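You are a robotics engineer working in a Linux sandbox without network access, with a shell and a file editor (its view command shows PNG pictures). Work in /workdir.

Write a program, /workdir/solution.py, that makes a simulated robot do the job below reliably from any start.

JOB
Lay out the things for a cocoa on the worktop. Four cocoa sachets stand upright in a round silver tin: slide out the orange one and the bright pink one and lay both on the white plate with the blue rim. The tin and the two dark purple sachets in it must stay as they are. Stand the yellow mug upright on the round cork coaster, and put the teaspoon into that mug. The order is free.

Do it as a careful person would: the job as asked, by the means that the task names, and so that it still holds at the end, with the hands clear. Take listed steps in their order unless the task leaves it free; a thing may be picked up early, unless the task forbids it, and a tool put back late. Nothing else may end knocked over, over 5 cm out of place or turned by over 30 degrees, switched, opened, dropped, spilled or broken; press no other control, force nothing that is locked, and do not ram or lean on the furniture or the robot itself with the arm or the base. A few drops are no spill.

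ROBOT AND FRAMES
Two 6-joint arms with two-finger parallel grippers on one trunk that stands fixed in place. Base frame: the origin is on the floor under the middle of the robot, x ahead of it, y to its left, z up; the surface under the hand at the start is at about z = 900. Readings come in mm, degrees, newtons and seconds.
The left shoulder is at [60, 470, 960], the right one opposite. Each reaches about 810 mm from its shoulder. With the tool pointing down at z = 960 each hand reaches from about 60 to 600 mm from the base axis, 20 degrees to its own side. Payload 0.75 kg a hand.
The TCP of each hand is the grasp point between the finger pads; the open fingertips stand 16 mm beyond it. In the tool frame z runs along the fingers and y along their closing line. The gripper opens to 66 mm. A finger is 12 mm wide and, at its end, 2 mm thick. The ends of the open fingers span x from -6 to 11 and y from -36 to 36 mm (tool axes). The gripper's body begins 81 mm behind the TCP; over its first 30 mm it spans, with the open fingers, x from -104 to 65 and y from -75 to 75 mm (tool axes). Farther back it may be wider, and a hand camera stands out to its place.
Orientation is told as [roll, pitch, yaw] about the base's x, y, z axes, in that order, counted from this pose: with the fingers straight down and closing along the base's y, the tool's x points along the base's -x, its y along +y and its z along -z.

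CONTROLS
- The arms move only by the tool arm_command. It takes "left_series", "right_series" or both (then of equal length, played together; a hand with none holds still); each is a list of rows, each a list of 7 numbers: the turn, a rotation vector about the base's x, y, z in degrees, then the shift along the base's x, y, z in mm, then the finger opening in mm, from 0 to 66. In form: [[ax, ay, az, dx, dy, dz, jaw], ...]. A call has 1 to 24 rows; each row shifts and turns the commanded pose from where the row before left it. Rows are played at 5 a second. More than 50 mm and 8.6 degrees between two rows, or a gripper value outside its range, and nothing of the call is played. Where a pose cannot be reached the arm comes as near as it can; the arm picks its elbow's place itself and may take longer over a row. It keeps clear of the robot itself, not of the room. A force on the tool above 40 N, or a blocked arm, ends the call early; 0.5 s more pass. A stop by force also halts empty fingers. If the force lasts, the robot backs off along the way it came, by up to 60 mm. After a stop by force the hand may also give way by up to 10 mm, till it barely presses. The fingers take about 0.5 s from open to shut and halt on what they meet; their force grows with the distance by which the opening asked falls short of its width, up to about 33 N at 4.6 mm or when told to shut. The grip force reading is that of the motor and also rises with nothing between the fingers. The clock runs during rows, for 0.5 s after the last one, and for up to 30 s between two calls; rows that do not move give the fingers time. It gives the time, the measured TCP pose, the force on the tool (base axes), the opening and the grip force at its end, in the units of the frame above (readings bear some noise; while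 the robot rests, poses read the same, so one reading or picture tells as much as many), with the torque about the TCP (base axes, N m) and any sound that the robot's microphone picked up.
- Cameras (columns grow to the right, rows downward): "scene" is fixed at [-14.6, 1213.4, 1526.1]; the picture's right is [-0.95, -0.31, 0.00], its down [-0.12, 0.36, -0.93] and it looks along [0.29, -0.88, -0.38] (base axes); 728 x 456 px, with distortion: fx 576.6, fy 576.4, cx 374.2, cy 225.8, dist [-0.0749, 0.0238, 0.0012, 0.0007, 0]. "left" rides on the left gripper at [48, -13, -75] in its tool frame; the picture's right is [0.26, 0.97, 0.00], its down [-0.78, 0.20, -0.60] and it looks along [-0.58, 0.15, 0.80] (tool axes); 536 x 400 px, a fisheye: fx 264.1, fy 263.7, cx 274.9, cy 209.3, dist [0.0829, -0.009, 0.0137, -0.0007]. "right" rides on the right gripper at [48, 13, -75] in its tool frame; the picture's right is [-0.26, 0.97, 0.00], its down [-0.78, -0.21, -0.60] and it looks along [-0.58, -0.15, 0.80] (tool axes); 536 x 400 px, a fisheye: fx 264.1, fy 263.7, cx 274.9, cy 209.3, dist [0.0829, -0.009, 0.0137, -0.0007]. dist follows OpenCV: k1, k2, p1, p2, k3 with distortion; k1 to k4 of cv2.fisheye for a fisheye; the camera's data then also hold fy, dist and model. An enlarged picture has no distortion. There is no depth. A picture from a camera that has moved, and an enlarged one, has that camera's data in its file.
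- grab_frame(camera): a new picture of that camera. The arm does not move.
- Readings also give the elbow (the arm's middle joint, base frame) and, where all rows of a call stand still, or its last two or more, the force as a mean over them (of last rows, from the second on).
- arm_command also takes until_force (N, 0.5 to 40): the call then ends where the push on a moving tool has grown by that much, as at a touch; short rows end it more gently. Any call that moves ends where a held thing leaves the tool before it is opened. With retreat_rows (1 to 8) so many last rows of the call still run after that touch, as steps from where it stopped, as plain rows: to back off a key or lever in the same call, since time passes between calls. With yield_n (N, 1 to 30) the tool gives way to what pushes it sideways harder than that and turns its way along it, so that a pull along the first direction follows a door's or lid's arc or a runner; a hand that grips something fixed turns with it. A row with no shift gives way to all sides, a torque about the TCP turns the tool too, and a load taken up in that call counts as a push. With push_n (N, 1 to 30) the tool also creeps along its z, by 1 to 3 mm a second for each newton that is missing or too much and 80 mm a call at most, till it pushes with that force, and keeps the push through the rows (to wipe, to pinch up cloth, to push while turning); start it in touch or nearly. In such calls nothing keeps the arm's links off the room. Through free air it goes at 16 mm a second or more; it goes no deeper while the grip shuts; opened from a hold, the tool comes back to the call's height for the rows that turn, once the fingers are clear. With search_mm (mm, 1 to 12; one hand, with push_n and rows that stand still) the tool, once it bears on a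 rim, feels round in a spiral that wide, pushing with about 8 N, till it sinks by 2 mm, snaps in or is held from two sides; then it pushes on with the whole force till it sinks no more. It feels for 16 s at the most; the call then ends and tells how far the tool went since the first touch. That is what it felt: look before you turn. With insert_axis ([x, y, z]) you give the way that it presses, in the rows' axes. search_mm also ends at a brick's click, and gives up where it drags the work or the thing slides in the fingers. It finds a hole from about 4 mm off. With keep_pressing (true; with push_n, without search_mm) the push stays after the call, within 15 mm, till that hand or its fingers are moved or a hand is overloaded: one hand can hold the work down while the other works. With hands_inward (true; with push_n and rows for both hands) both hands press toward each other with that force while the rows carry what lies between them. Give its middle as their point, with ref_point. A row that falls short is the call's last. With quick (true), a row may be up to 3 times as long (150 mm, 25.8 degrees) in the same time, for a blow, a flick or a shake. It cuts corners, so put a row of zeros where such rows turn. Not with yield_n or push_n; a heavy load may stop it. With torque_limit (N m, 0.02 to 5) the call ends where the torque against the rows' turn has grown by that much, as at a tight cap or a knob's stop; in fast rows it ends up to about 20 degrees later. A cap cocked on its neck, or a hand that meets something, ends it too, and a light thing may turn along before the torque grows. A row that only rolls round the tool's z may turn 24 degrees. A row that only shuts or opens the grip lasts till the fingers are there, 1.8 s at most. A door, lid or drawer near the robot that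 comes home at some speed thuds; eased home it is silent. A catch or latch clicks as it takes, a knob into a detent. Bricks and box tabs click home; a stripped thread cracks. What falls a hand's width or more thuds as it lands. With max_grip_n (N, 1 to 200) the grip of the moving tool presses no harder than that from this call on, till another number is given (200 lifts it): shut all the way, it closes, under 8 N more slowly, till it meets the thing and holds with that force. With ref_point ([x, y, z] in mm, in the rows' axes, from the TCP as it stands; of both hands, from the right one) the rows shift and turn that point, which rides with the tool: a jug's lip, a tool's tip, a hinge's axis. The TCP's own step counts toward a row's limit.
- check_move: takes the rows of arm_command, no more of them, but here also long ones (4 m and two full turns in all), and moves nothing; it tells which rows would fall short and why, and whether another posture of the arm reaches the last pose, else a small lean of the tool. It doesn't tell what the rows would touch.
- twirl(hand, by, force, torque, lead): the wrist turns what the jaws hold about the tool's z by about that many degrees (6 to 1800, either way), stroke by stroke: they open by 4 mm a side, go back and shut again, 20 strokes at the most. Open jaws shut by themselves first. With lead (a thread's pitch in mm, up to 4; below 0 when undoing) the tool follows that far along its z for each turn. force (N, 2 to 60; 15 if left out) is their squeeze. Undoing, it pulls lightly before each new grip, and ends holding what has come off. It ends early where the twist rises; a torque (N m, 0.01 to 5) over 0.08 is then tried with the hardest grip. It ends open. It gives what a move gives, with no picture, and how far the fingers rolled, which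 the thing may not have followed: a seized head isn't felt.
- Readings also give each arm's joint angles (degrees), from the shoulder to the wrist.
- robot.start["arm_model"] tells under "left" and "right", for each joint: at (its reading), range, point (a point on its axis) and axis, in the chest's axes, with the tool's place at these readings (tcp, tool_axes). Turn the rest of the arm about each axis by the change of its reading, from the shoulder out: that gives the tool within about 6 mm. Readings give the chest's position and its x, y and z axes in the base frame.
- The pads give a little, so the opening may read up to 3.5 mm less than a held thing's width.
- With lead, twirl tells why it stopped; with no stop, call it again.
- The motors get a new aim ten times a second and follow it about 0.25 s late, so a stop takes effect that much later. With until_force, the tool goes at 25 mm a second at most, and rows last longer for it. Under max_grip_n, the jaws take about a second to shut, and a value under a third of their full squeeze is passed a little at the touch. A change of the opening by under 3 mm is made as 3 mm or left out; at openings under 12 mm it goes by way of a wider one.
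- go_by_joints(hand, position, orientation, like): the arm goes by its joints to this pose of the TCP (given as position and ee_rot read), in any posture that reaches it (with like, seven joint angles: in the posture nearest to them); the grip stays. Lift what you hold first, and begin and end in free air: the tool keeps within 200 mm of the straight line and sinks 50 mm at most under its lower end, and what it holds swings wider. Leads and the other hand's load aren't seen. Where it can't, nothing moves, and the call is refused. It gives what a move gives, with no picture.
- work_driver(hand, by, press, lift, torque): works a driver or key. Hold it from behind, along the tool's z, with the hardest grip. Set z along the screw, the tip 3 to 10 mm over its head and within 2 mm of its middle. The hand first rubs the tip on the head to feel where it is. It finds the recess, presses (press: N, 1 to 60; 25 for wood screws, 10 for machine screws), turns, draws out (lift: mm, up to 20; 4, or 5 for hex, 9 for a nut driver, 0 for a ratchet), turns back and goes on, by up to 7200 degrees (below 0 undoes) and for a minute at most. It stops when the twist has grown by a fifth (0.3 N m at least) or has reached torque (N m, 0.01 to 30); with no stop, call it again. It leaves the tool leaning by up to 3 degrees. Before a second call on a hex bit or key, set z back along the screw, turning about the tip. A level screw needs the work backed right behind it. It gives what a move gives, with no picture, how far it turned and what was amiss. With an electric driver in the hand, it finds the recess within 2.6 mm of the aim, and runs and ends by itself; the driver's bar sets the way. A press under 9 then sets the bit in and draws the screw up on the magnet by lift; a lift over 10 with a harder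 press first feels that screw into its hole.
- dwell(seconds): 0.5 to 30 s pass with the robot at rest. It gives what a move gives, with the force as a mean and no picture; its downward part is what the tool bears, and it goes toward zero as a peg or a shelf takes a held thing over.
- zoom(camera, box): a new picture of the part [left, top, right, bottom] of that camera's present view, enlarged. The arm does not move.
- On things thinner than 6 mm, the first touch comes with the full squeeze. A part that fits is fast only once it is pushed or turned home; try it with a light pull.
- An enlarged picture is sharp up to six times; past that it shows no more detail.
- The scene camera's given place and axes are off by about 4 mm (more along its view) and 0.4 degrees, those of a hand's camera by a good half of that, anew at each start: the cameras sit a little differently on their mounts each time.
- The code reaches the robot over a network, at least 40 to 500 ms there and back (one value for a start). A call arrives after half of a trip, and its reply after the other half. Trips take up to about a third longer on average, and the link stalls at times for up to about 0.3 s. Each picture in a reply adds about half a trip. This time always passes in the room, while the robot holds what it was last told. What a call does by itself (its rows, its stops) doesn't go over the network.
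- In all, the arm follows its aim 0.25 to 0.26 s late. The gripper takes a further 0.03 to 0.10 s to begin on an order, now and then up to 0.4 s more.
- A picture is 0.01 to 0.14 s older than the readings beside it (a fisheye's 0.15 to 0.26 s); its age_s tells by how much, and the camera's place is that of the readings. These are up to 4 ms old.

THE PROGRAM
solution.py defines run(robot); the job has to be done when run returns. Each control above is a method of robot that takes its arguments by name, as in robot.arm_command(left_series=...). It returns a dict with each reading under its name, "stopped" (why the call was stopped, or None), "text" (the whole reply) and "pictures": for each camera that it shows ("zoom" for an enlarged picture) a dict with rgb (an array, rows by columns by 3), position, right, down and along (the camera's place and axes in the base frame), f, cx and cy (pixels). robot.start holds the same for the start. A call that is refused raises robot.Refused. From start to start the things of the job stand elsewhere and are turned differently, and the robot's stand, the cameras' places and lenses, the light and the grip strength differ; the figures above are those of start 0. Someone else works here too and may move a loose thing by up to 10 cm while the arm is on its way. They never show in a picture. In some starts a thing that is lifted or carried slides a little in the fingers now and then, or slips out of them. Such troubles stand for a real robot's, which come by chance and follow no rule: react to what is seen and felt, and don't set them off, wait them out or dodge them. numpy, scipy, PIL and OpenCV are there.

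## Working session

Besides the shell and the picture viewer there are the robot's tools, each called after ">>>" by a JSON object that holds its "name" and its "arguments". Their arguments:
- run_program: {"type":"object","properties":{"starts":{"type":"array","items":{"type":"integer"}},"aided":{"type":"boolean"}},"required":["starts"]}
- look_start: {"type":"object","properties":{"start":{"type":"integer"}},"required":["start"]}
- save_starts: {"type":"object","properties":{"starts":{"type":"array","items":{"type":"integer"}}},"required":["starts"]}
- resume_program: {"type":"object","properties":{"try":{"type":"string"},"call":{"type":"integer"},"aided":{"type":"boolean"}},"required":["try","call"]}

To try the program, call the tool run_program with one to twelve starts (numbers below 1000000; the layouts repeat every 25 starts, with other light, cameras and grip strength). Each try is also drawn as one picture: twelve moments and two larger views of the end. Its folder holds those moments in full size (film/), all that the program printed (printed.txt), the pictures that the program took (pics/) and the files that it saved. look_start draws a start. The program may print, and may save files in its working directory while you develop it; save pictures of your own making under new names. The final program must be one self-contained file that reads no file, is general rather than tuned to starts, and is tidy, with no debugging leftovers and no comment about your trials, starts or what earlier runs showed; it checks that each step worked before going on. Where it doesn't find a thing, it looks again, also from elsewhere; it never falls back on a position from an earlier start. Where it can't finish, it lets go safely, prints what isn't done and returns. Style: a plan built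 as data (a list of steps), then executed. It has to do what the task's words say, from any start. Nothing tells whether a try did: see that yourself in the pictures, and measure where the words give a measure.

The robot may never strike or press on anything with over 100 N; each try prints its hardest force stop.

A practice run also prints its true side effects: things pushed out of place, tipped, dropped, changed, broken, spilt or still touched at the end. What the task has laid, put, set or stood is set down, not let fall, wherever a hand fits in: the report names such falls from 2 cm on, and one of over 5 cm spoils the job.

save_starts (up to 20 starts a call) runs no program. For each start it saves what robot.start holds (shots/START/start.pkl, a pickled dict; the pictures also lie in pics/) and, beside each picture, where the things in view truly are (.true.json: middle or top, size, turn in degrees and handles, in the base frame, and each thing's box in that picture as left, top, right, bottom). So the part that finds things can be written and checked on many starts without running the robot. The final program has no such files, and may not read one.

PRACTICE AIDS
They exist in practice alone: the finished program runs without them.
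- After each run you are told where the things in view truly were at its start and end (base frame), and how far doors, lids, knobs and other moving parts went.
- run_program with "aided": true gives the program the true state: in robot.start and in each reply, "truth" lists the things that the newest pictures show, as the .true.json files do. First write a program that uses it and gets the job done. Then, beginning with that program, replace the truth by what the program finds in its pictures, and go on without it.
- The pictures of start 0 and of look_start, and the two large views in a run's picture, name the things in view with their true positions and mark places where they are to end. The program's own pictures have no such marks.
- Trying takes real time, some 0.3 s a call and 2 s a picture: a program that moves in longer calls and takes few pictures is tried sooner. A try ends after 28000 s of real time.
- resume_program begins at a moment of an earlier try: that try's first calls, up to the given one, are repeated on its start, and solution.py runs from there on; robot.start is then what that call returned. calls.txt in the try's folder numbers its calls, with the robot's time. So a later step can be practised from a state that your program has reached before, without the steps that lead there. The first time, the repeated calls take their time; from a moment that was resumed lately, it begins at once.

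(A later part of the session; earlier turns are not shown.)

```bash
cd /workdir; cat src/e_plan.py src/z_run.py
```

```text
# ---------------------------------------------------------------------------------------- planning

# A thing to be carried: points on it, the poses in which it rests on the worktop, and the grip it bears.
Thing = namedtuple("Thing", "key name points rests force")
MUG = Thing("mug", "mug", np.r_[cylinder(MUG_RADIUS, 80), lattice([MUG_HANDLE], (-7, 7), (-25, -55)).reshape(-1, 3)],
            shift(z=[RINGS["mug"].height]), 200)
SPOON = Thing("spoon", "spoon", lattice(np.linspace(0, SPOON_LENGTH, 7), (-8, 8), [4]).reshape(-1, 3),
              shift([-SPOON_LENGTH / 2]), 200)
SACHET_TWISTS = (0, -25, 25, -50, 50)
MUG_LIFT = 20.0
SPOON_JAW = 26.0


def sachet_thing(name):
    rests = shift(z=[5, 12, 5, 12]) @ ry(90) @ rz([90, 0, 270, 180]) @ shift(z=sachet_length(name) / 2)
    return Thing(name, f"{name} sachet", sachet_points(name), rests, 12)


# A way to take hold of a thing: the tool's pose in the thing's frame and in the room, the opening
# before and the width to be felt after closing, and what the hand may come close to.
Grasp = namedtuple("Grasp", "arm thing local pose jaw width ignore")


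def tip_at(inset):
    """From a point between the pads, this far from the fingers' ends, to the tool."""
    return shift(-FINGERTIP[0], 0, inset - FINGERTIP[2])


def raised(pose, height):
    return shift(z=height) @ pose


def ready(pose, share=1.0):
    """Where the hand stops to look before it goes in, and where it draws back to."""
    return raised(pose, 30 * share) @ shift(z=-50 * share)


def approach_cost(room, arm, poses, jaw, ignore=()):
    stages = np.stack([ready(poses, share) for share in (0.6, 0.3, 0.12, 0)], 1)
    cost = room.rate(arm, stages, jaw, ignore)
    usable = np.isfinite(cost)
    cost[usable] += room.rate(arm, ready(poses[usable])[:, None], OPEN, fine=False, least=5) / 3
    return cost


def effort(arm, poses):
    return np.nan_to_num(length(arm.joints_for(poses) - arm.joints)) / 150


def ways_out(sachet):
    """Ways of a sachet out of the tin along its own length, turning about that by various amounts."""
    share = np.linspace(0.25, 1, 4)
    return (sachet @ shift(z=share * (TIN_TOP - TIN_FLOOR + 38) / sachet[2, 2])
            @ rz(np.outer(SACHET_TWISTS, ramp(share, 0.25, 1))))


def drawing_cost(room, arm, sachet, local):
    """The cost of each of these ways (way, grasp) with each of these grasps."""
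    return np.array([(twist / 35) ** 2 + room.rate(arm, way[1::2] @ local[:, None], SACHET_WIDTH)
                     for twist, way in zip(SACHET_TWISTS, ways_out(sachet))])


def grasp_standing(room, arm, name):
    """Pinch the top of a sachet in the tin, slanting, so that the hand can later lay it flat."""
    sachet = room.sachets[name]
    quarter, skew, tilt, roll, inset, depth = combinations(
        range(4), range(-20, 21, 10), range(35, 66, 5), (0, 180), (3, 5, 8), (9, 12))
    local = shift(z=-depth) @ pointing(90 * quarter + skew, tilt, roll) @ tip_at(inset)
    poses, ignore = sachet @ local, ("tops", name)
    width = np.where(quarter % 2, SACHET_WIDTH, SACHET_THICKNESS)
    jaw = width + 10 + np.abs(skew) / 4
    cost = (((tilt - 53) / 9) ** 2 + (roll == 0) * 2 + (skew / 14) ** 2 + (8 - inset) / 3 + (12 - depth) / 4
            + 8 * (width < SACHET_WIDTH) + effort(arm, ready(poses)))
    for opening in np.unique(jaw):
        cost[jaw == opening] += approach_cost(room, arm, poses[jaw == opening], opening, ignore)
    usable = np.isfinite(cost)
    cost[usable] += drawing_cost(room, arm, sachet, local[usable]).min(0)
    best = cheapest(cost, f"take the {name} sachet from the tin")
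    return Grasp(arm, sachet_thing(name), local[best], poses[best], jaw[best], width[best], ignore)


def askew(spots, degrees):
    """A turn about the upright through a pinched spot: closing fingers swing a light thing round by that."""
    return shift(*spots.T) @ rz(degrees) @ shift(*-spots.T)


def grasp_lying(room, name):
    """Pinch a lying sachet from above, near its middle, without touching the plate, which would tip."""
    sachet, size = room.sachets[name], sachet_length(name)
    width, depth = (SACHET_WIDTH, 4) if abs(sachet[2, 1]) > abs(sachet[2, 0]) else (SACHET_THICKNESS, 9)
    along, tilt, roll, skew = combinations((0, -20, 20, -45, 45), range(-45, 46, 15), (0, 180), range(-30, 31, 15))
    spots, jaw = origin(sachet @ shift(z=along - size / 2)), width + 18
    square = shift(*spots.T) @ pointing(angle_of(sachet[1, 2], sachet[0, 2]), tilt, roll) @ tip_at(0)
    tips = place(askew(spots, skew) @ square, np.r_[finger_points(width), finger_points(jaw + 8)].reshape(-1, 3))
    wanted = spots[:, 2] - depth - tips[..., 2].min(1)
    height = np.maximum(wanted, (room.ground(tips) - tips[..., 2]).max(1))
    poses = askew(spots, skew) @ raised(square, height)
    liking = (along / 20) ** 2 + (tilt / 30) ** 2 + np.abs(skew) / 3 + (height - wanted) ** 2
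    cost = np.array([liking + approach_cost(room, arm, poses, jaw, (name,)) + effort(arm, poses)
                     + 25 * (arm.name == "right") for arm in room.arms])
    hand, best = np.unravel_index(cheapest(cost, f"pick the {name} sachet up"), cost.shape)
    local = inverse(sachet) @ raised(square, height)[best]
    return Grasp(room.arms[hand], sachet_thing(name), local, poses[best], jaw, width, (name,))


def sachet_laying(room, grasp, name):
    """The tool's pose that lays a held sachet beside the plate's middle: the first behind it, the other in front."""
    plate, size = room.at("plate"), sachet_length(name)
    other = next((pose for pose in room.sachets.values() if not is_standing(pose)), None)
    parallel = 0 if other is None else angle_of(other[1, 2], other[0, 2])
    heading, aside, edge, pitch = combinations(
        parallel + np.arange(0, 360, 15), (-42, -32, -21, 21, 32, 42),
        (0, 180, *range(45, 136, 15), *range(-135, -44, 15)), (0, 5, 10))
    sachets = (shift(plate[0], plate[1]) @ rz(heading) @ shift(y=aside) @ ry(90 - pitch) @ rz(90 + edge)
               @ shift(z=size / 2))
    points = place(sachets, grasp.thing.points)
    ground = room.ground(points)
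    across = room.gap(np.dstack([points[..., :2], ground + 6])).min(1) < 7
    poses = raised(sachets, (ground - points[..., 2]).max(1) + 12 * across) @ grasp.local
    cost = ((np.abs(aside) - 21) / 5 + (pitch / 4) ** 2 + 8 * np.sin(np.radians(edge)) ** 8 + 30 * across
            + (other is None) * 4 * (points[..., 0].mean(1) < plate[0]) + effort(grasp.arm, poses))
    usable = poses[:, 2, 2] < -0.3
    cost[~usable] = np.inf
    cost[usable] += approach_cost(room, grasp.arm, poses[usable], grasp.jaw)
    return poses[cheapest(cost, f"lay the {name} sachet on the plate")]


def mug_ways(room, mug):
    """Low ways of the mug to the coaster, turning it and bowing aside by various amounts, and their costs."""
    twist, bow = combinations(range(-120, 121, 20), (-45, 0, 45))
    start, share = origin(mug), np.linspace(0, 1, 7)
    end = np.r_[room.at("coaster")[:2], WORKTOP + COASTER_HEIGHT + RINGS["mug"].height]
    middles = start + share[:, None] * (end - start)
    aside = np.outer(bow, np.sin(np.pi * share))[..., None] * unit(np.cross([0, 0, 1], end - start))
    ways = shift(*np.moveaxis(middles + aside, -1, 0)) @ rz(angle_of(mug[1, 0], mug[0, 0]) + np.outer(twist, share))
    ways[..., 2, 3] = end[2] - COASTER_HEIGHT + MUG_LIFT
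    gaps = room.gap(place(ways, MUG.points), ("mug", "handle", "spoon", "back"))[:, 1:].min((1, 2))
    cost = np.where(gaps > -4, (np.maximum(28 - gaps, 0) / 7) ** 2 + (twist / 70) ** 2 + np.abs(bow) / 30, np.inf)
    return np.concatenate([ways, raised(ways[:, -1:], COASTER_HEIGHT - MUG_LIFT)], 1), cost


def carrying_cost(room, arm, poses, jaw):
    stages = np.concatenate([poses[:, ::2], poses[:, -1:], ready(poses[:, -1:])], 1)
    return room.rate(arm, stages, jaw, ("mug", "handle", "spoon"))


def grasp_mug(room):
    """A grasp on the mug's wall, one finger inside, with which it can be carried to the coaster."""
    if room.handle is None:
        raise Trouble("the mug's handle was not seen")
    mug = shift(*room.at("mug")) @ rz(room.handle)
    ways, way_cost = mug_ways(room, mug)
    around, tilt, roll = combinations(range(60, 301, 15), range(-40, 41, 10), (0, 180))
    local = rz(around) @ shift(MUG_RADIUS - MUG_WALL, 0, -13) @ ry(-MUG_TAPER) @ pointing(90, tilt, roll) @ tip_at(10)
    poses, jaw, ignore, options = mug @ local, 30, ("mug",), []
    for arm in room.arms:
        cost = (tilt / 22) ** 2 + np.abs(np.sin(np.radians(around))) + effort(arm, poses)
        cost += approach_cost(room, arm, poses, jaw, ignore)
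        for k in np.argsort(cost)[:60]:
            if cost[k] < min((option[0] for option in options), default=np.inf):
                total = cost[k] + (way_cost + carrying_cost(room, arm, ways @ local[k], jaw)).min()
                options.append((total, Grasp(arm, MUG, local[k], poses[k], jaw, MUG_WALL, ignore)))
    return options[cheapest([option[0] for option in options], "carry the mug")][1]


def spoon_insertions(room, arm, local):
    """Poses of the tool that hang a held spoon into the mug, bowl first, and their costs."""
    heading, lean, drop = combinations(range(0, 360, 15), (-16, -8, 0, 8, 16), (3, 10))
    poses = (shift(*room.at("mug")) @ rz(heading) @ shift(z=-30) @ ry(90 + lean)
             @ shift(-SPOON_LENGTH + 53 - drop, 0, -3) @ local)
    stages = np.stack([poses, raised(poses, 50), raised(poses, 108), ready(poses)], 1)
    return poses, room.rate(arm, stages, SPOON_JAW, ("spoon",)) + (lean / 10) ** 2 + (drop - 3) / 3


def spoon_pinches(from_end, tilt, roll):
    """Poses of the tool in the spoon's frame with the fingers' lowest corners on the worktop."""
    local = pointing(0, tilt, roll)
    tips = place(local, finger_points(0, (0,)).reshape(-1, 3))
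    weight = np.exp(-(tips[..., 2] - tips[..., 2].min(1, keepdims=True)))
    return shift(from_end - (tips[..., 0] * weight).sum(1) / weight.sum(1), 0, -tips[..., 2].min(1)) @ local


def free_places(room, thing, near, ignore=()):
    """The best poses for a thing to rest in on the bare worktop near this point, and their costs."""
    x, y, heading = combinations(np.arange(room.front + 28, room.back - 50, 22), range(-320, 440, 25),
                                 range(0, 360, 15 if thing is SPOON else 45))
    places = ((shift(x, y, WORKTOP) @ rz(heading))[:, None] @ thing.rests).reshape(-1, 4, 4)
    points = place(places, thing.points)
    gaps = [room.gap(points, ignore), points[..., 0] - room.front]
    gaps += [length((points - room.at(kind))[..., :2]) - RINGS[kind].radius - 10
             for kind in ("plate", "coaster") if kind in room.marks]
    free = np.min(gaps, (0, 2))
    cost = (3 * ramp(free, 35, 5) ** 2 + length((points.mean(1) - near)[:, :2]) / 40)[free > 5]
    places = places[free > 5]
    if thing is SPOON:
        pinch = spoon_pinches([26], [24], [0])[0]
        cost += np.min([approach_cost(room, arm, places @ pinch, SPOON_JAW, ignore)
                        + spoon_insertions(room, arm, pinch)[1].min() for arm in room.arms], 0).clip(0, 40)
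    best = np.argsort(cost)[:400]
    return places[best], cost[best]


def setting_down_cost(room, grasp, places):
    poses = places @ grasp.local
    way = length(grasp.arm.joints_for(poses) - grasp.arm.joints_for(grasp.pose))
    return approach_cost(room, grasp.arm, poses, grasp.jaw, grasp.ignore) + np.nan_to_num(way) / 60


def grasp_spoon(room):
    """A pinch on the spoon's handle from which it can be hung into the mug, or else be laid more handily."""
    from_end, tilt, roll, skew = combinations((10, 18, 26, 36, 55, 75), range(-40, 56, 8), (0, 180), range(-28, 29, 14))
    local, ignore = spoon_pinches(from_end, tilt, roll), ("spoon",)
    poses = room.spoon @ askew(np.outer(from_end, [1, 0, 0]), skew) @ local
    pick_cost = np.array([approach_cost(room, arm, poses, SPOON_JAW, ignore) + effort(arm, poses) for arm in room.arms])

    def best(cost, further_cost):
        least, chosen = np.inf, None
        for hand, k in np.transpose(np.unravel_index(np.argsort(cost, None)[:50], cost.shape)):
            if cost[hand, k] < least:
                grasp = Grasp(room.arms[hand], SPOON, local[k], poses[k], SPOON_JAW, spoon_width(from_end[k]), ignore)
                total = cost[hand, k] + np.min(further_cost(grasp), initial=np.inf)
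                least, chosen = (total, grasp) if total < least else (least, chosen)
        return chosen

    liking = ((from_end - 24) / 12) ** 2 + ((tilt - 24) / 16) ** 2 + 2 * (roll > 0)
    grasp = best(pick_cost + np.where((from_end < 40) & (tilt >= 0) & (skew == 0), liking, np.inf),
                 lambda grasp: spoon_insertions(room, grasp.arm, grasp.local)[1])
    if grasp is None:
        places, cost = free_places(room, SPOON, origin(room.spoon @ shift(SPOON_LENGTH / 2)), ignore)
        grasp = best(pick_cost + ((from_end - 55) / 25) ** 2 + (tilt / 25) ** 2 + np.abs(skew),
                     lambda grasp: cost + setting_down_cost(room, grasp, places))
    if grasp is None:
        raise Trouble("no way to pick the spoon up")
    return grasp


# ---------------------------------------------------------------------------------------- the plan

# Each step: what it is to bring about, how the thing is taken and put, and how the result is checked.
Step = namedtuple("Step", "goal take put done arguments")
PLAN = [
    Step("the pink sachet on the plate", Job.take_sachet, Job.lay_sachet, Job.sachet_on_plate, ("pink",)),
    Step("the orange sachet on the plate", Job.take_sachet, Job.lay_sachet, Job.sachet_on_plate, ("orange",)),
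    Step("the mug on the coaster", Job.take_mug, Job.stand_mug, Job.mug_on_coaster, ()),
    Step("the spoon in the mug", Job.take_spoon, Job.put_spoon, Job.spoon_in_mug, ()),
]
ATTEMPTS = 5    # at one step
ROUNDS = 2      # through the plan


def attempt(job, action, arguments):
    """Gives the trouble that the action ran into, if any; the hand is then empty and clear."""
    try:
        action(job, *arguments)
    except Exception as trouble:
        print(f"Trouble: {trouble}.")
        job.free_hand()
        return trouble


def is_done(job, step):
    return safely(step.done, job, *step.arguments)


def carry_out(job, step):
    for _ in range(ATTEMPTS):
        trouble = attempt(job, step.take, step.arguments)
        if isinstance(trouble, Missing):
            return
        if trouble is None:
            attempt(job, step.put, step.arguments)
            if is_done(job, step):
                return


def run(robot):
    job = Job(robot)
    safely(job.survey)
    pending = PLAN
    for _ in range(ROUNDS):
        for step in pending:
            carry_out(job, step)
        pending = [step for step in PLAN[::-1] if not is_done(job, step)][::-1]
        if not pending:
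            break
    safely(job.go_home)
    print("Not done: " + ", ".join(step.goal for step in pending) + "." if pending else "All done.")
```

```bash
cd /workdir; cat src/f_job.py
```

```text
# ----------------------------------------------------------------------------------------- the job

# Where each hand looks from at first: x, y, z, heading, tilt, roll.
SURVEY = {
    "right": [(330, -215, 1135, 45, 15, 0), (380, -100, 1140, 68, 43, 180), (410, -290, 1140, 50, 43, 180)],
    "left": [(330, 300, 1125, -40, 10, 30), (350, 320, 1140, -60, 43, 170), (390, 140, 1150, -66, 43, 180)],
}


class Job:
    def __init__(self, robot):
        self.robot = robot
        self.left, self.right = Arm(robot, "left"), Arm(robot, "right")
        self.room = Room((self.left, self.right))
        self.working = self.left        # the arm that is away from home
        self.held = None                # the grasp on the thing in its hand
        self.close_in = False           # whether its fingers are at a thing that has not been lifted clear
        self.doubted = np.zeros(3)      # the place from which a thing last seemed to have gone

    # -- moving

    def move(self, motion):
        """Make a motion. After a stop it goes on only where the stretched arm's friction may be the cause."""
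        for _ in range(3):
            if not motion():
                return
            self.check_hold()
            if self.working.joints[2] > STRETCHED:
                break
        raise Trouble(f"the {self.working.name} arm was stopped")

    def swing(self, joints):
        arm = self.working

        def motion():
            if not arm.aim_known:
                arm.renew_aim()
            return arm.swing(*self.room.route(arm, joints), jaw=None if self.held else OPEN, rest=2)

        self.move(motion)

    def glide(self, *poses, **options):
        def motion():
            nearest = length(origin(np.array(poses)) - origin(self.working.pose)).argmin()
            return self.working.glide(*poses[nearest:], **options)

        self.move(motion)

    def go_home(self):
        self.swing(self.working.home)

    def travel(self, arm, pose):
        """Bring a hand to a pose by a free way, after the other one has stood aside."""
        if arm is not self.working:
            self.go_home()
            self.working = arm
        self.swing(arm.joints_for(pose))

    # -- looking

    def picture(self):
        name = self.working.name
        return Sight(self.working, self.robot.grab_frame(camera=name)["pictures"][name])

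    def look(self):
        sight = self.picture()
        self.room.take_in(sight)
        return sight

    def look_from(self, arm, pose):
        self.travel(arm, pose)
        return self.look()

    def look_at(self, target, distance=200, slant=0, bearing=None):
        """Take a picture of this point, from about this far and this angle from above."""
        arm = self.working if self.held else self.left if target[1] > -10 else self.right
        slants, bearings, spin, distances = combinations(
            (0, 12, 24, 36), range(0, 360, 45), range(0, 360, 15), (distance, distance + 45))
        camera = shift(*target) @ pointing(bearings, slants, spin) @ shift(z=-distances) @ rx(-19)
        poses = camera @ inverse(arm.mount)
        cost = self.room.rate(arm, poses[:, None], OPEN, fine=False, least=18, load=arm.load) + 1.5 * effort(arm, poses)
        cost += ((slants - slant) / (12 if slant else 22)) ** 2 + (distances - distance) / 60
        cost += 3 * ramp(self.room.gap(np.linspace(target, origin(camera), 8)[3:], ("back",)).min(0), 25, 0)
        usable = np.isfinite(cost)
        cost[usable] += self.room.hazard(arm, arm.joints_for(poses[usable]))
        if bearing is not None:
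            cost -= 2 * np.cos(np.radians(bearings - bearing))
        return self.look_from(arm, poses[cheapest(cost, "look at the worktop")])

    def views_of(self, target, distance=200, slant=0):
        """Pictures of a point: the handiest first, then from other sides."""
        for view in ((distance, slant), (distance + 20, max(slant, 24), 45), (distance + 20, max(slant, 24), -45)):
            if sight := safely(self.look_at, target, *view):
                yield sight

    def search(self, find, what, places=()):
        """Look at these places and then all over the worktop, till find gives something."""
        rows = np.linspace(self.room.front + 75, self.room.back - 85, 2)
        everywhere = lattice(rows, (150, 350, -50, -250), [WORKTOP]).reshape(-1, 3)
        for point, distance in [(point, 220) for point in places] + [(point, 260) for point in everywhere]:
            sight = safely(self.look_at, point, distance)
            self.check_hold()
            if sight and (found := find(sight)) is not None:
                return found
        raise Missing(f"the {what} was not found")

    def find_round(self, kind):
        self.search(lambda sight: sight.seen.get(kind), kind, [self.room.at(kind)] if kind in self.room.marks else [])

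    def know(self, kind):
        if kind not in self.room.marks:
            self.find_round(kind)

    def survey(self):
        """Get to know the worktop, the things on it and the errors of both arms."""
        room = self.room
        for arm in room.arms:
            sight = Sight(arm, self.robot.start["pictures"][arm.name])
            find_mount(arm, [sight])
            sight.camera = arm.camera_at(sight.joints)
            room.take_in(sight)
        for arm in (self.right, self.left):
            for station in SURVEY[arm.name]:
                safely(self.look_from, arm, shift(*station[:3]) @ pointing(*station[3:]))
            find_mount(arm, [sight for sight in room.sights if sight.arm is arm])
        room.fryer = find_fryer_handle(room.sights)
        if room.fryer is None:
            room.fryer = safely(self.search, lambda _: find_fryer_handle(room.sights[-4:]), "air fryer")
        for kind in RINGS:
            safely(self.know, kind)
        room.spoon = next((pose for sight in room.sights[::-1] if (pose := find_spoon(sight, room)) is not None), None)

    # -- taking hold and letting go

    def approach(self, plan, see, has_left):
        """Bring the open fingers close to a thing, looking again at each stage. Gives the grasp."""
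        grasp = plan()
        for _ in range(3):
            see(self.look_from(grasp.arm, ready(grasp.pose)))
            grasp = plan()
            if max(map(length, difference(grasp.arm.pose, ready(grasp.pose)))) < 25:
                break
        else:
            self.travel(grasp.arm, ready(grasp.pose))
        self.room.touched()
        self.close_in = True
        grasp.arm.grip(grasp.jaw)
        self.glide(ready(grasp.pose, 0.3), step=14)
        grasp.arm.settle(ready(grasp.pose, 0.3), 2.0)
        expected = origin(grasp.pose @ inverse(grasp.local))
        if has_left(self.picture()) and length(expected - self.doubted) > 5:
            self.doubted = expected
            raise Trouble(f"the {grasp.thing.name} seems to have been moved")
        return grasp

    def close(self, grasp):
        grasp.arm.grip(0, max_grip_n=grasp.thing.force)
        grasp.arm.slipped = False
        self.room.remove(grasp.thing.key)
        self.hold(grasp)
        self.check_hold()

    def pinch_up(self, grasp, press=0):
        """Take a flat thing off what it lies on. For a thin one the fingertips are pressed down on that."""
        self.glide(raised(grasp.pose, 5), step=6)
        grasp.arm.settle(raised(grasp.pose, 5))
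        grasp.arm.glide(raised(grasp.pose, -press), step=3, learn=False)
        self.close(grasp)
        self.lift(raised(grasp.pose, 15), raised(grasp.pose, 35), step=10)

    def lift(self, *poses, step):
        self.glide(*poses, step=step)
        self.check_hold()
        self.close_in = False

    def hold(self, grasp):
        self.held = grasp
        grasp.arm.load = place(inverse(grasp.local), grasp.thing.points)

    def holds(self):
        arm, grasp = self.working, self.held
        return grasp is not None and not arm.slipped and grasp.width / 3 < arm.opening < grasp.width + 6

    def check_hold(self):
        if self.held and not self.holds():
            raise Trouble(f"the {self.held.thing.name} is not in the hand")

    def let_go(self):
        """Open the fingers and draw them back."""
        arm, grasp = self.working, self.held
        self.held, self.close_in, arm.load = None, False, NOTHING
        self.room.touched()
        if grasp:
            self.room.expect(grasp.thing.key, arm.pose @ inverse(grasp.local))
            arm.grip(grasp.jaw)
        self.glide(ready(arm.pose, 0.4), ready(arm.pose), step=14, learn=False)

    def lower(self, pose, past=0):
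        """Lower the held thing gently to this pose of the tool and let it go."""
        self.check_hold()
        self.glide(raised(pose, 12), step=12)
        self.working.settle(raised(pose, 12), 2.0)
        self.check_hold()
        self.working.glide(raised(pose, -past), step=5, learn=False)
        self.let_go()

    def deliver(self, plan, height, kind, tolerance):
        """Carry the held thing over a round one, see that this is still there, and lower it."""
        confirmed = False
        for _ in range(3):
            pose, expected = plan(), self.room.at(kind)
            self.travel(self.working, raised(pose, height))
            self.working.settle(raised(pose, height), 5.0)
            self.check_hold()
            if confirmed or not ring_has_left(self.picture(), RINGS[kind], expected, tolerance):
                return self.lower(pose)
            self.find_round(kind)
            confirmed = length(self.room.at(kind) - expected) < tolerance
        raise Trouble(f"the {kind} does not stay put")

    def set_aside(self):
        """Set the held thing down close by. The right hand passes a sachet on toward the left one."""
        arm, grasp = self.working, self.held._replace(pose=self.working.pose)
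        onward = 130 if arm is self.right and grasp.thing.key in SACHET_LENGTH else 0
        places, cost = free_places(self.room, grasp.thing, place(arm.pose, arm.load).mean(0) + [0, onward, 0])
        cost += setting_down_cost(self.room, grasp, places)
        pose = places[cheapest(cost, f"set the {grasp.thing.name} down")] @ grasp.local
        self.travel(arm, raised(pose, 30))
        self.lower(pose, past=2)

    def sink(self):
        """Set the held thing down on whatever is beneath it."""
        arm = self.working
        poses = raised(arm.pose, -np.arange(0, 400, 4))
        free = self.room.clearance(arm, arm.joints_for(poses), arm.opening, load=arm.load) > 0
        self.lower(poses[max(free.argmin() - 1, 0)])

    def free_hand(self):
        """After trouble: set down what the hand still holds, and draw the hand back."""
        for way in (self.set_aside, self.set_aside, self.sink):
            if self.holds() and not self.close_in:
                safely(way)
        if self.held or self.close_in:
            safely(self.let_go)

    # -- sachets

    def see_tin_contents(self):
        room, standing = self.room, {}
        sights = room.showing("tin")
        if not sights:
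            raise Trouble("the tin was not seen")
        for name in ("pink", "orange", "purple", "purple too"):
            pose = find_standing(name, room.at("tin"), sights, [standing[key] for key in standing if key == "purple"])
            if pose is not None:
                standing[name] = pose
        room.sachets = standing | {name: pose for name, pose in room.sachets.items() if not is_standing(pose)}

    def take_sachet(self, name):
        room = self.room
        self.know("plate")
        if name not in room.sachets or is_standing(room.sachets[name]):
            if not room.showing("tin"):
                self.find_round("tin")
            self.see_tin_contents()
        if name in room.sachets and is_standing(room.sachets[name]):
            self.take_standing(name)
        else:
            self.take_lying(name)

    def take_standing(self, name):
        room, arm = self.room, self.left

        def see(_):
            self.see_tin_contents()
            if name not in room.sachets:
                raise Trouble(f"the {name} sachet is not in the tin")

        grasp = self.approach(partial(grasp_standing, room, arm, name), see,
                              lambda sight: sachet_has_left(sight, name, room.sachets[name]))
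        self.glide(grasp.pose, step=6)
        arm.settle(grasp.pose)
        sachet = room.sachets[name]
        self.close(grasp._replace(local=inverse(sachet) @ arm.pose))
        way = ways_out(sachet)[drawing_cost(room, arm, sachet, grasp.local[None]).argmin()] @ self.held.local
        self.glide(way[0], step=8)
        self.check_hold()
        self.lift(*way[1:], step=12)

    def take_lying(self, name):
        room = self.room
        places = [beneath(origin(room.sachets.pop(name) @ shift(z=-70)))] if name in room.sachets else []
        room.sachets[name] = self.search(lambda sight: find_lying(name, sight, room), f"{name} sachet", places)

        def see(sight):
            if (pose := find_lying(name, sight, room)) is not None:
                room.sachets[name] = pose

        self.pinch_up(self.approach(partial(grasp_lying, room, name), see,
                                    lambda sight: sachet_has_left(sight, name, room.sachets[name])))

    def lay_sachet(self, name):
        self.deliver(lambda: sachet_laying(self.room, self.held, name), 45, "plate", 11)

    def sachet_on_plate(self, name):
        room = self.room
        for sight in self.views_of(room.at("plate"), 230):
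            pose = find_lying(name, sight, room)
            if pose is not None:
                room.sachets[name] = pose
                if "plate" in sight.seen:
                    return length((place(pose, sachet_points(name)) - room.at("plate"))[:, :2]).max() < PLATE_RADIUS + 6
        return False

    # -- mug

    def take_mug(self):
        room = self.room
        self.know("coaster")
        self.find_round("mug")

        def has_left(sight):
            return ring_has_left(sight, RINGS["mug"], room.at("mug"), 7)

        def see(sight):
            if "mug" not in sight.seen and has_left(sight):
                raise Trouble("the mug seems to have been moved")

        grasp = self.approach(partial(grasp_mug, room), see, has_left)
        self.glide(grasp.pose, step=8)
        grasp.arm.settle(grasp.pose, 2.0)
        self.close(grasp)

    def see_mug_in_hand(self):
        grasp, mug = self.held, self.working.pose @ inverse(self.held.local)
        found = find_ring(self.picture(), RINGS["mug"]._replace(height=mug[2, 3] - WORKTOP, slant=70))
        if found is not None and length(found[0] - origin(mug)) < 16:
            self.hold(grasp._replace(local=inverse(shift(*found[0] - origin(mug)) @ mug) @ self.working.pose))

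    def stand_mug(self):
        arm, grasp = self.working, self.held
        ways, cost = mug_ways(self.room, grasp.pose @ inverse(grasp.local))
        way = ways[cheapest(cost + carrying_cost(self.room, arm, ways @ grasp.local, grasp.jaw), "carry the mug")]
        self.lift(way[0] @ grasp.local, step=8)
        arm.settle(way[0] @ grasp.local, 3.0)
        self.check_hold()
        self.glide(*way[1:-1] @ grasp.local, step=20)
        self.see_mug_in_hand()
        self.lower(way[-1] @ self.held.local, past=4)

    def mug_on_coaster(self):
        room = self.room
        if not any({"mug", "coaster"} <= set(sight.seen)
                   for sight in self.views_of(room.at("coaster") + [0, 0, 50], 220, slant=24)):
            self.find_round("mug")
            self.find_round("coaster")
        return length((room.at("mug") - room.at("coaster"))[:2]) < 11

    # -- spoon

    def pick_spoon(self):
        room = self.room
        places = [] if room.spoon is None else [beneath(origin(room.spoon @ shift(SPOON_LENGTH / 2)))]
        room.spoon = self.search(lambda sight: find_spoon(sight, room), "spoon", places)

        def see(sight):
            pose = find_spoon(sight, room)
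            room.spoon = fit_spoon(room.spoon, sight) if pose is None else pose

        grasp = self.approach(partial(grasp_spoon, room), see, lambda sight: spoon_has_left(sight, room.spoon))
        self.pinch_up(grasp, press=4)

    def take_spoon(self):
        """Pick the spoon up by its handle; one that lies awkwardly is first laid more handily."""
        self.know("mug")
        for _ in range(3):
            self.pick_spoon()
            if np.isfinite(spoon_insertions(self.room, self.working, self.held.local)[1]).any():
                return
            self.set_aside()
        raise Trouble("no pinch on the spoon suits the mug")

    def put_spoon(self):
        def plan():
            poses, cost = spoon_insertions(self.room, self.working, self.held.local)
            return poses[cheapest(cost + effort(self.working, poses), "put the spoon into the mug")]

        self.deliver(plan, 108, "mug", 9)

    def spoon_in_mug(self):
        room = self.room
        for sight in self.views_of(room.at("mug"), 200):
            if "mug" in sight.seen and (pose := find_spoon_in(room.at("mug"), sight)) is not None:
                room.spoon = pose
                return True
        return False
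```

```bash
cd /workdir; cat devtail.py devhooks.py devdrop.py; cat sim.py; cat dv.py; ls runs | tail -40
```

```text
# ======================================================================= development wrapper
import pickle as _pickle, time as _time, traceback as _tb
np.set_printoptions(precision=1, suppress=True, linewidth=200)
class _Logged:
    def __init__(s, robot):
        s._r = robot; s.start = robot.start; s.Refused = robot.Refused; s.log = [('start', {}, robot.start)]; s.truth = {}; s.note(robot.start); s.t = 0
    def note(s, r):
        if 'time' in r: s.t = r['time']
        seen = {}
        for t in r.get('truth') or []: seen.setdefault(t['name'], []).append(t)
        s.truth.update(seen)
    def __getattr__(s, name):
        def call(**kw):
            try: r = getattr(s._r, name)(**kw)
            except s.Refused as e:
                print('  REFUSED', name, e); s.log.append((name, kw, {'refused': str(e)})); raise
            s.log.append((name, kw, r)); s.note(r)
            ex = [l for l in r['text'].split('\n') if l and not l.startswith(('left_', 'right_', 'chest', 'time', 'taken', 'stops so far', 'stopped in row')) and 'allow a turn' not in l]
            if r['stopped'] or ex: print('  #%d t=%.0f %s: %s %s' % (len(s.log) - 1, s.t, name, r['stopped'], str(ex)[:300]))
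            return r
        return call
_run = run
def run(robot):
    global ROB
    ROB = _Logged(robot); t = _time.time()
    try: _run(ROB)
    except Exception: print(_tb.format_exc())
    finally:
        print('real %.0f s, cpu %.0f s, robot %.0f s, %d calls' % (_time.time() - t, _time.process_time(), ROB.t, len(ROB.log)))
        if getattr(robot, 'offline', False) is not True: _pickle.dump(ROB.log, open('log.pkl', 'wb'))


def _desc(p):
    z=p[:3,2];az=angle_of(z[1],z[0]);t=np.degrees(np.arccos(np.clip(-z[2],-1,1)));M=inverse(pointing(az,t,0))@p
    return '%s h%.0f t%.0f r%.0f'%(origin(p).round().astype(int),az,t,angle_of(M[1,0],M[0,0]))
_F=open('dev.txt','w')
def dbg(*a): print('#%d'%(len(ROB.log)-1),*a,file=_F,flush=True)
def _hook(cls,name,after):
    f=getattr(cls,name)
    def g(self,*a,**k):
        try: r=f(self,*a,**k)
        except Trouble as e: dbg(name,'TROUBLE',e);raise
        after(self,r,*a,**k);return r
    setattr(cls,name,g)
_hook(Arm,'glide',lambda s,r,*g,**k: dbg(' glide',s.name[0],_desc(g[-1]),'err',origin(s.pose)-origin(g[-1]),'o',s.opening,'STOP' if r else ''))
_hook(Arm,'grip',lambda s,r,j,**k: dbg(' grip',s.name[0],j,'->',s.opening,'N',ROB.log[-1][2][s.name+'_gripper_force']))
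_hook(Job,'travel',lambda s,r,a,p,**k: dbg('travel',a.name[0],_desc(p),'err',origin(a.pose)-origin(p),'o',a.opening,'q3 %.0f'%a.joints[2]))
_hook(Job,'look',lambda s,r: dbg('look',{k:v.place.round().astype(int).tolist() for k,v in r.seen.items()},s.room.handle))
_hook(Job,'picture',lambda s,r: setattr(ROB,'snaps',getattr(ROB,'__dict__').get('snaps',[])+[dict(call=len(ROB.log)-1,arm=r.arm.name,camera=r.camera,pose=r.arm.pose,mount=r.arm.mount.copy(),joints=r.joints,opening=r.opening,held=s.held and (s.held.thing.name,s.held.local),spoon=s.room.spoon,sachets=dict(s.room.sachets),marks={k:v.place.copy() for k,v in s.room.marks.items()},handle=s.room.handle,close_in=s.close_in,fryer=s.room.fryer)]) or _pickle.dump(ROB.snaps,open('snaps.pkl','wb')))
_hook(Job,'hold',lambda s,r,g: dbg('HOLD',g.thing.name,'w%.1f'%g.width,origin(g.arm.pose@inverse(g.local))))
for _n in ('free_hand','set_aside','sink','let_go'): _hook(Job,_n,lambda s,r,_n=_n: dbg(_n))
import sys as _sys,builtins as _b
def print(*a,**k):
    _b.print(*a,**k)
    if 'file' not in k and str(a[0]).startswith('Trouble'):
        dbg(*a);e=_sys.exc_info()[1]
        if e is not None and not isinstance(e,Trouble): _b.print(_tb.format_exc()[-900:])
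_hook(Job,'survey',lambda s,r: dbg('SURVEY fryer',s.room.fryer,'front',s.room.front,'spoon',None if s.room.spoon is None else origin(s.room.spoon)))


# ---- practice only: open the fingers on the way, to exercise the recovery
_DR={}
_hold=Job.hold
def _hold2(s,g):
    _hold(s,g);rng=_DR.setdefault('rng',np.random.default_rng(int(abs(ROB.start['left_position'][1])*1000+ROB.start['left_position'][0]*10)));k=g.thing.key
    if k not in _DR:
        first=_DR.setdefault('first',int(rng.integers(2)))
        _DR[k]=dict(pink=[(1,1.),(3,rng.uniform(.3,.8))][first],orange=[(3,rng.uniform(.2,.7)),(2,rng.uniform(.3,.6))][first],mug=(1,1.),spoon=(2,rng.uniform(.2,.8)))[k];_DR['now']=list(_DR[k]);_b.print('  DROP PLAN',k,_DR[k])
Job.hold=_hold2
_follow=Arm.follow
def _follow2(s,path,*a,**k):
    now=_DR.get('now')
    if now and len(path) and len(s.load):
        now[0]-=1
        if now[0]==0:
            _DR['now']=None;_follow(s,path[:max(1,int(len(path)*now[1]))],*a,**k);_b.print('  DROP at',origin(s.pose),'#%d'%len(ROB.log));s.grip(s.opening+10);s.slipped=True;s.aim_known=False;return True
    return _follow(s,path,*a,**k)
Arm.follow=_follow2
"kinematic stand-in with ideal perception and injected troubles: exercises the control flow.  sim.py MODE starts"
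import dv,sys,time,traceback,builtins
from dv import *
from tplan import y0_of
G=dv.__dict__
class Sim:
    class Refused(Exception): pass
    def __init__(s,n,mode):
        s.rng=np.random.default_rng(n);s.mode=mode;s.start=start_of(n);s.r=dict(s.start);s.a={h:Arm(s,h) for h in('left','right')};s.p={h:a.links(a.joints)[2] for h,a in s.a.items()};s.t=0;s.calls=0;s.pics=0
        th=layout(n);T=ringtruth(th)
        if 'tin' not in T: T['tin']=np.array([420,y0_of(th)])
        s.w={k:shift(*T[k],900+RINGS[k].height) for k in RINGS};s.w['mug']=s.w['mug']@rz(th['mug'][0]['yaw']);t=th['teaspoon'][0];s.w['spoon']=shift(*t['centre'][:2],900)@rz(t['yaw'])@shift(-67)
        for k,a,L in (('pink',113,141),('orange',203,135),('purple',293,141),('purple too',23,135)): s.w[k]=shift(*T['tin'],904+L)@rz(a)@shift(23)@rz(90)
        s.fryer=np.array([456,T['tin'][1]+200,900.]);s.held=None;s.done=set();s.ev=[]
    def room(s):
        r=Room(tuple(s.a.values()));r.atlas.front.place[0]=262;r.fryer=s.fryer;r.marks={k:Landmark(k,origin(s.w[k])) for k in RINGS};r.handle=angle_of(s.w['mug'][1,0],s.w['mug'][0,0]);r.spoon=s.w['spoon'];return r
    def free(s,k,mid,spread,heading=None):
        r=s.room();r.remove(k);th=dict(mug=MUG,spoon=SPOON).get(k) or (sachet_thing(k) if k in SACHET_LENGTH else Thing(k,k,cylinder(RINGS[k].radius+10*(k=='plate'),0),shift(z=[RINGS[k].height]),0))
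        for i in range(3000):
            d=s.rng.uniform(-1,1,2)*(spread+i/10);p=shift(*mid[:2]+d,900)@rz(s.rng.uniform(0,360) if heading is None else heading)@th.rests[0];P=place(p,th.points)
            if heading is not None and not 30<length(d)<100: continue
            if r.gap(P).min()>3 and P[:,0].mean()>290 and all(length((P-r.at(q))[:,:2]).min()>RINGS[q].radius+12 for q in('plate','coaster') if q!=k): return p
        return s.w[k]
    def drop(s,slip):
        k,h,loc=s.held;s.held=None;p=s.p[h]@loc
        if k=='mug': p[2,3]=992 if length((origin(p)-origin(s.w['coaster']))[:2])<50 else 987;s.w[k]=p
        elif k=='spoon' and p[2,0]<-.7 and length((origin(p@shift(134))-origin(s.w['mug']))[:2])<25: s.w[k]=s.w['mug']@shift(-30)@ry(65)@shift(-40)
        elif k!='spoon' and p[2,2]>.9 and origin(p@shift(z=-140))[2]<1015: s.w[k]=shift(p[0,3],p[1,3],904+sachet_length(k))@rz(angle_of(p[1,0],p[0,0]))
        elif not slip and k=='spoon': s.w[k]=shift(p[0,3],p[1,3],900)@rz(angle_of(p[1,0],p[0,0]))
        elif not slip: s.w[k]=shift(p[0,3],p[1,3],s.room().ground(origin(p))+5)@rz(angle_of(p[1,2],p[0,2]))@ry(90)@rz(90)
        else: s.w[k]=s.free(k,origin(p@(shift(67) if k=='spoon' else shift(z=-70))),20)
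        if slip: s.ev.append('slip %s %s'%(k,origin(s.w[k]).round()))
    def rep(s,stopped=None):
        r=dict(s.r,stopped=stopped,text='',time=s.t);r.pop('pictures');s.calls+=1
        for h,p in s.p.items():
            r[h+'_position']=origin(p);r[h+'_ee_rot']=Rotation.from_matrix((p@ry(180))[:3,:3]).as_euler('xyz',degrees=True);r[h+'_joint angles']=np.insert(s.a[h].solve(p),2,0)
        return r
    def go_by_joints(s,hand,position,orientation,like=None): s.p[hand]=nudge(np.r_[position,orientation])@ry(180);return s.rep()
    def arm_command(s,**k):
        for h in s.p:
            for row in k.get(h+'_series',[]):
                assert length(row[:3])<8.6 and length(row[3:6])<50
                p=s.p[h].copy();p[:3,:3]=Rotation.from_rotvec(row[:3],degrees=True).as_matrix()@p[:3,:3];p[:3,3]+=row[3:6];s.p[h]=p;s.t+=.2
                if s.held and s.held[1]==h:
                    n=s.held[0];s.w[n]=p@s.held[2]
                    if row[6]>0: s.drop(False)
                    elif 's' in s.mode and n not in s.done and length(row[3:6])>1 and s.rng.random()<.06:
                        s.done.add(n);s.drop(True);s.r[h+'_opening']=0;return s.rep('the held thing left the tool')
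                    else: continue
                s.r[h+'_opening']=row[6]
                if row[6]==0:
                    g=JOB.approached
                    if g and length(origin(s.w[g.thing.key]@g.local)-origin(p))<14: s.held=(g.thing.key,h,inverse(p)@s.w[g.thing.key]);s.r[h+'_opening']=g.width
                if 'd' in s.mode:
                    for n in ('mug','spoon','plate','coaster'):
                        if 'd'+n not in s.done and length(origin(s.w[n])-origin(p))<110 and not (s.held and s.held[0]==n):
                            s.done.add('d'+n)
                            if s.rng.random()<.5 and (n in('mug','spoon') or s.held):
                                old=s.w[n];s.w[n]=s.free(n,origin(old@shift(67*(n=='spoon'))),70,angle_of(old[1,0],old[0,0]));s.ev.append('moved %s %s'%(n,origin(s.w[n]).round()))
        s.t+=.5;return s.rep()
    def grab_frame(s,camera): s.pics+=1;return dict(pictures={camera:None})
class FS:
    def __init__(s,arm,pic): s.arm,s.joints,s.seen=arm,arm.joints,{};s.camera=arm.camera_at(s.joints)
    def sees(s,p): v=unit(p-origin(s.camera));return v@s.camera[:3,2]>.62 and v[2]<-.55
def take_in(self,sight):
    self.atlas.front.place[0]=262
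    for k in RINGS:
        p=origin(S.w[k]).copy()
        if sight.sees(p):
            if k not in self.marks or length(self.marks[k].place-p)>2: self.marks[k]=Landmark(k,p)
            sight.seen[k]=self.marks[k]
            if k=='mug': self.handle=angle_of(S.w[k][1,0],S.w[k][0,0])
    self.sights.append(sight)
Room.take_in=take_in
held=lambda k: S.held and S.held[0]==k
G.update(Sight=FS,find_mount=lambda *a:None,find_fryer_handle=lambda s:S.fryer,find_ring=lambda *a:None,
  find_standing=lambda n,*a: S.w[n] if is_standing(S.w[n]) else None,
  find_lying=lambda n,s,r: S.w[n] if not is_standing(S.w[n]) and s.sees(origin(S.w[n]@shift(z=-70))) else None,
  find_spoon=lambda s,r: S.w['spoon'] if S.w['spoon'][2,3]<920 and s.sees(origin(S.w['spoon']@shift(67))) else None,
  find_spoon_in=lambda m,s: S.w['spoon'] if S.w['spoon'][2,3]>960 and length(origin(S.w['spoon'])-m)<80 else None,
  fit_spoon=lambda p,s:p, spoon_has_left=lambda s,p: length(origin(p)-origin(S.w['spoon']))>7,
  sachet_has_left=lambda s,n,p: length(origin(p)-origin(S.w[n]))>7,
  ring_has_left=lambda s,g,m,t: length((m-origin(S.w[[k for k in RINGS if RINGS[k]==g][0]]))[:2])>t)
_init=Job.__init__
def init(s,r):
    global JOB;JOB=s;s.approached=None;_init(s,r)
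    for a in s.room.arms: a.lag[:,0]=0;a.lag[:,1]=.02
Job.__init__=init
_ap=Job.approach
def ap(s,*a): s.approached=_ap(s,*a);return s.approached
Job.approach=ap
def pr(*a):
    S.ev.append(a[0].replace('Trouble: ','!'));e=sys.exc_info()[1]
    if e is not None and not isinstance(e,Trouble): traceback.print_exc()
G['print']=pr
exec(open('/workdir/src/z_run.py').read(),G)
for n in map(int,sys.argv[2:]):
    S=Sim(n,sys.argv[1]);t=time.time();G['run'](S);print(n,*S.ev,'| t%.0f calls %d pics %d cpu %.0f'%(S.t,S.calls,S.pics,time.time()-t),flush=True)
"offline helpers"
import glob,pickle,json,time,sys,os
import numpy as np
np.set_printoptions(precision=1,suppress=True,linewidth=200)
from mont import mont
SRC=''.join(open(f).read() for f in sorted(glob.glob('/workdir/src/[a-y]_*.py')))
exec(compile(SRC,'/workdir/v/_src.py','exec'));open('/workdir/v/_src.py','w').write(SRC)
class Stub:
    class Refused(Exception): pass
    def __init__(s,start): s.start=start
def start_of(s): return pickle.load(open(f'/workdir/shots/{s%25}/start.pkl','rb'))
def layout(s):
    th={}
    for c in ['scene','left','right']:
        for t in json.load(open(f'/workdir/shots/{s%25}/pics/000_{c}.true.json'))['things']:
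            if t['centre'] not in [u['centre'] for u in th.get(t['name'],[])]: th.setdefault(t['name'],[]).append(t)
    return th
def mugmid(t): return np.array(t['centre'][:2])-19*np.array([np.cos(np.radians(t['yaw'])),np.sin(np.radians(t['yaw']))])
def ringtruth(th):
    T={}
    for k,n in dict(coaster='cork coaster',plate='side plate',tin='sachet tin',mug='mug').items():
        if n in th: T[k]=mugmid(th[n][0]) if k=='mug' else np.array(th[n][0]['centre'][:2])
    return T
def dots(sight,P,im=None,col=(0,255,0),r=1,k=1):
    im=cv2.resize(sight.lens['rgb'],None,fx=k,fy=k,interpolation=cv2.INTER_CUBIC) if im is None else im
    for u in sight.pixels(sight.local(np.asarray(P).reshape(-1,3))): cv2.circle(im,(int(round((u[0]+.5)*k-.5)),int(round((u[1]+.5)*k-.5))),r,col,-1)
    return im
def load(run,upto=None,mugz=None):
    "rebuild the job's state from a log; returns job and [(call, sight, truth)]"
    log=pickle.load(open(f'/workdir/runs/{run}/log.pkl','rb'));r=Stub(log[0][2]);job=Job(r);out=[]
    H={k:WORKTOP+g.height for k,g in RINGS.items()}
    for n,a in ((a.name,a) for a in job.room.arms):
        S=Sight(a,r.start['pictures'][n]);find_mount(a,[S]);S.camera=a.camera_at(S.joints);job.room.take_in(S)
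    for i,(name,kw,rep) in enumerate(log[1:upto],1):
        if 'refused' in rep: continue
        if name=='grab_frame':
            if kw['camera']=='scene': continue
            a=getattr(job,kw["camera"]);S=Sight(a,rep['pictures'][a.name]);job.room.take_in(S);out.append((i,S,rep.get('truth')))
            mine=[s for s in job.room.sights if s.arm is a]
            if len(mine)==4: find_mount(a,mine)
        elif 'left_position' in rep:
            for a in job.room.arms: a.read(rep)
    return job,out
def load_pics(run):
    from PIL import Image
    s=int(run.split('start')[1]);r=Stub(start_of(s));job=Job(r);out=[];H={k:WORKTOP+g.height for k,g in RINGS.items()}
    for f in sorted(glob.glob(f'/workdir/runs/{run}/pics/*_left.json')+glob.glob(f'/workdir/runs/{run}/pics/*_right.json')):
        P=json.load(open(f));P['rgb']=np.array(Image.open(f[:-4]+'png').convert('RGB'));h='left' if 'left.' in f else 'right';a=getattr(job,h)
        C=np.eye(4);C[:3,:3]=Rotation.from_matrix(np.transpose([P['right'],P['down'],P['along']])).as_matrix();C[:3,3]=P['position']
        a.joints=a.solve(C@inverse(Arm(r,h).mount));S=Sight(a,P);mine=[x for x in job.room.sights if x.arm is a]+[S]
        if len(mine) in (1,4): find_mount(a,mine);S.camera=a.camera_at(S.joints)
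        job.room.take_in(S)
        if len(mine)>1: out.append((int(os.path.basename(f)[:3]),S,None))
    return job,out
def crop(S,X,r,size=300,im=None):
    u=S.pixels(S.local(np.array(X,float)));w=r*264/length(X-origin(S.camera));im=S.lens['rgb'] if im is None else im
    M=np.array([[size/2/w,0,size/2-u[0]*size/2/w],[0,size/2/w,size/2-u[1]*size/2/w]])
    return cv2.warpAffine(im,M,(size,size),flags=cv2.INTER_CUBIC)
def snaps(run):
    "[(snap, sight, truth)] as the program saw them"
    log=pickle.load(open(f'/workdir/runs/{run}/log.pkl','rb'));out=[];r=Stub(log[0][2])
    for s in pickle.load(open(f'/workdir/runs/{run}/snaps.pkl','rb')):
        a=Arm(r,s['arm']);a.mount,a.joints,a.opening=s['mount'],s['joints'],s['opening'];rep=log[s['call']][2]
        S=Sight(a,rep['pictures'][s['arm']]);S.camera=s['camera'];out.append((s,S,{t['name']+(str(int(t['size'][2])) if 'cocoa' in t['name'] else ''):t for t in rep.get('truth') or []}))
    return out
def room_of(run,s):
    job=Job(Stub(start_of(int(run.split('start')[1]))));room=job.room;room.atlas.front.place[0]=262
    room.marks={k:Landmark(k,v) for k,v in s['marks'].items()};room.handle=s['handle'];room.sachets=s['sachets'];room.spoon=s['spoon'];room.fryer=s.get('fryer');return room
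def runs(pat): return [os.path.basename(d) for d in sorted(glob.glob('/workdir/runs/'+pat))]
005_start4
006_start11
006_start13
006_start14
006_start22
006_start6
006_start9
007_start11
007_start2
008_start13
008_start16
008_start23
008_start6
009_start0
009_start1
009_start12
009_start3
009_start5
009_start7
009_start8
009_start9
010_start10
010_start15
010_start17
010_start18
011_start102
011_start104
011_start106
011_start111
011_start113
011_start114
011_start119
011_start120
011_start121
011_start122
011_start123
011_start124
012_start113
013_start113
014_start113
```

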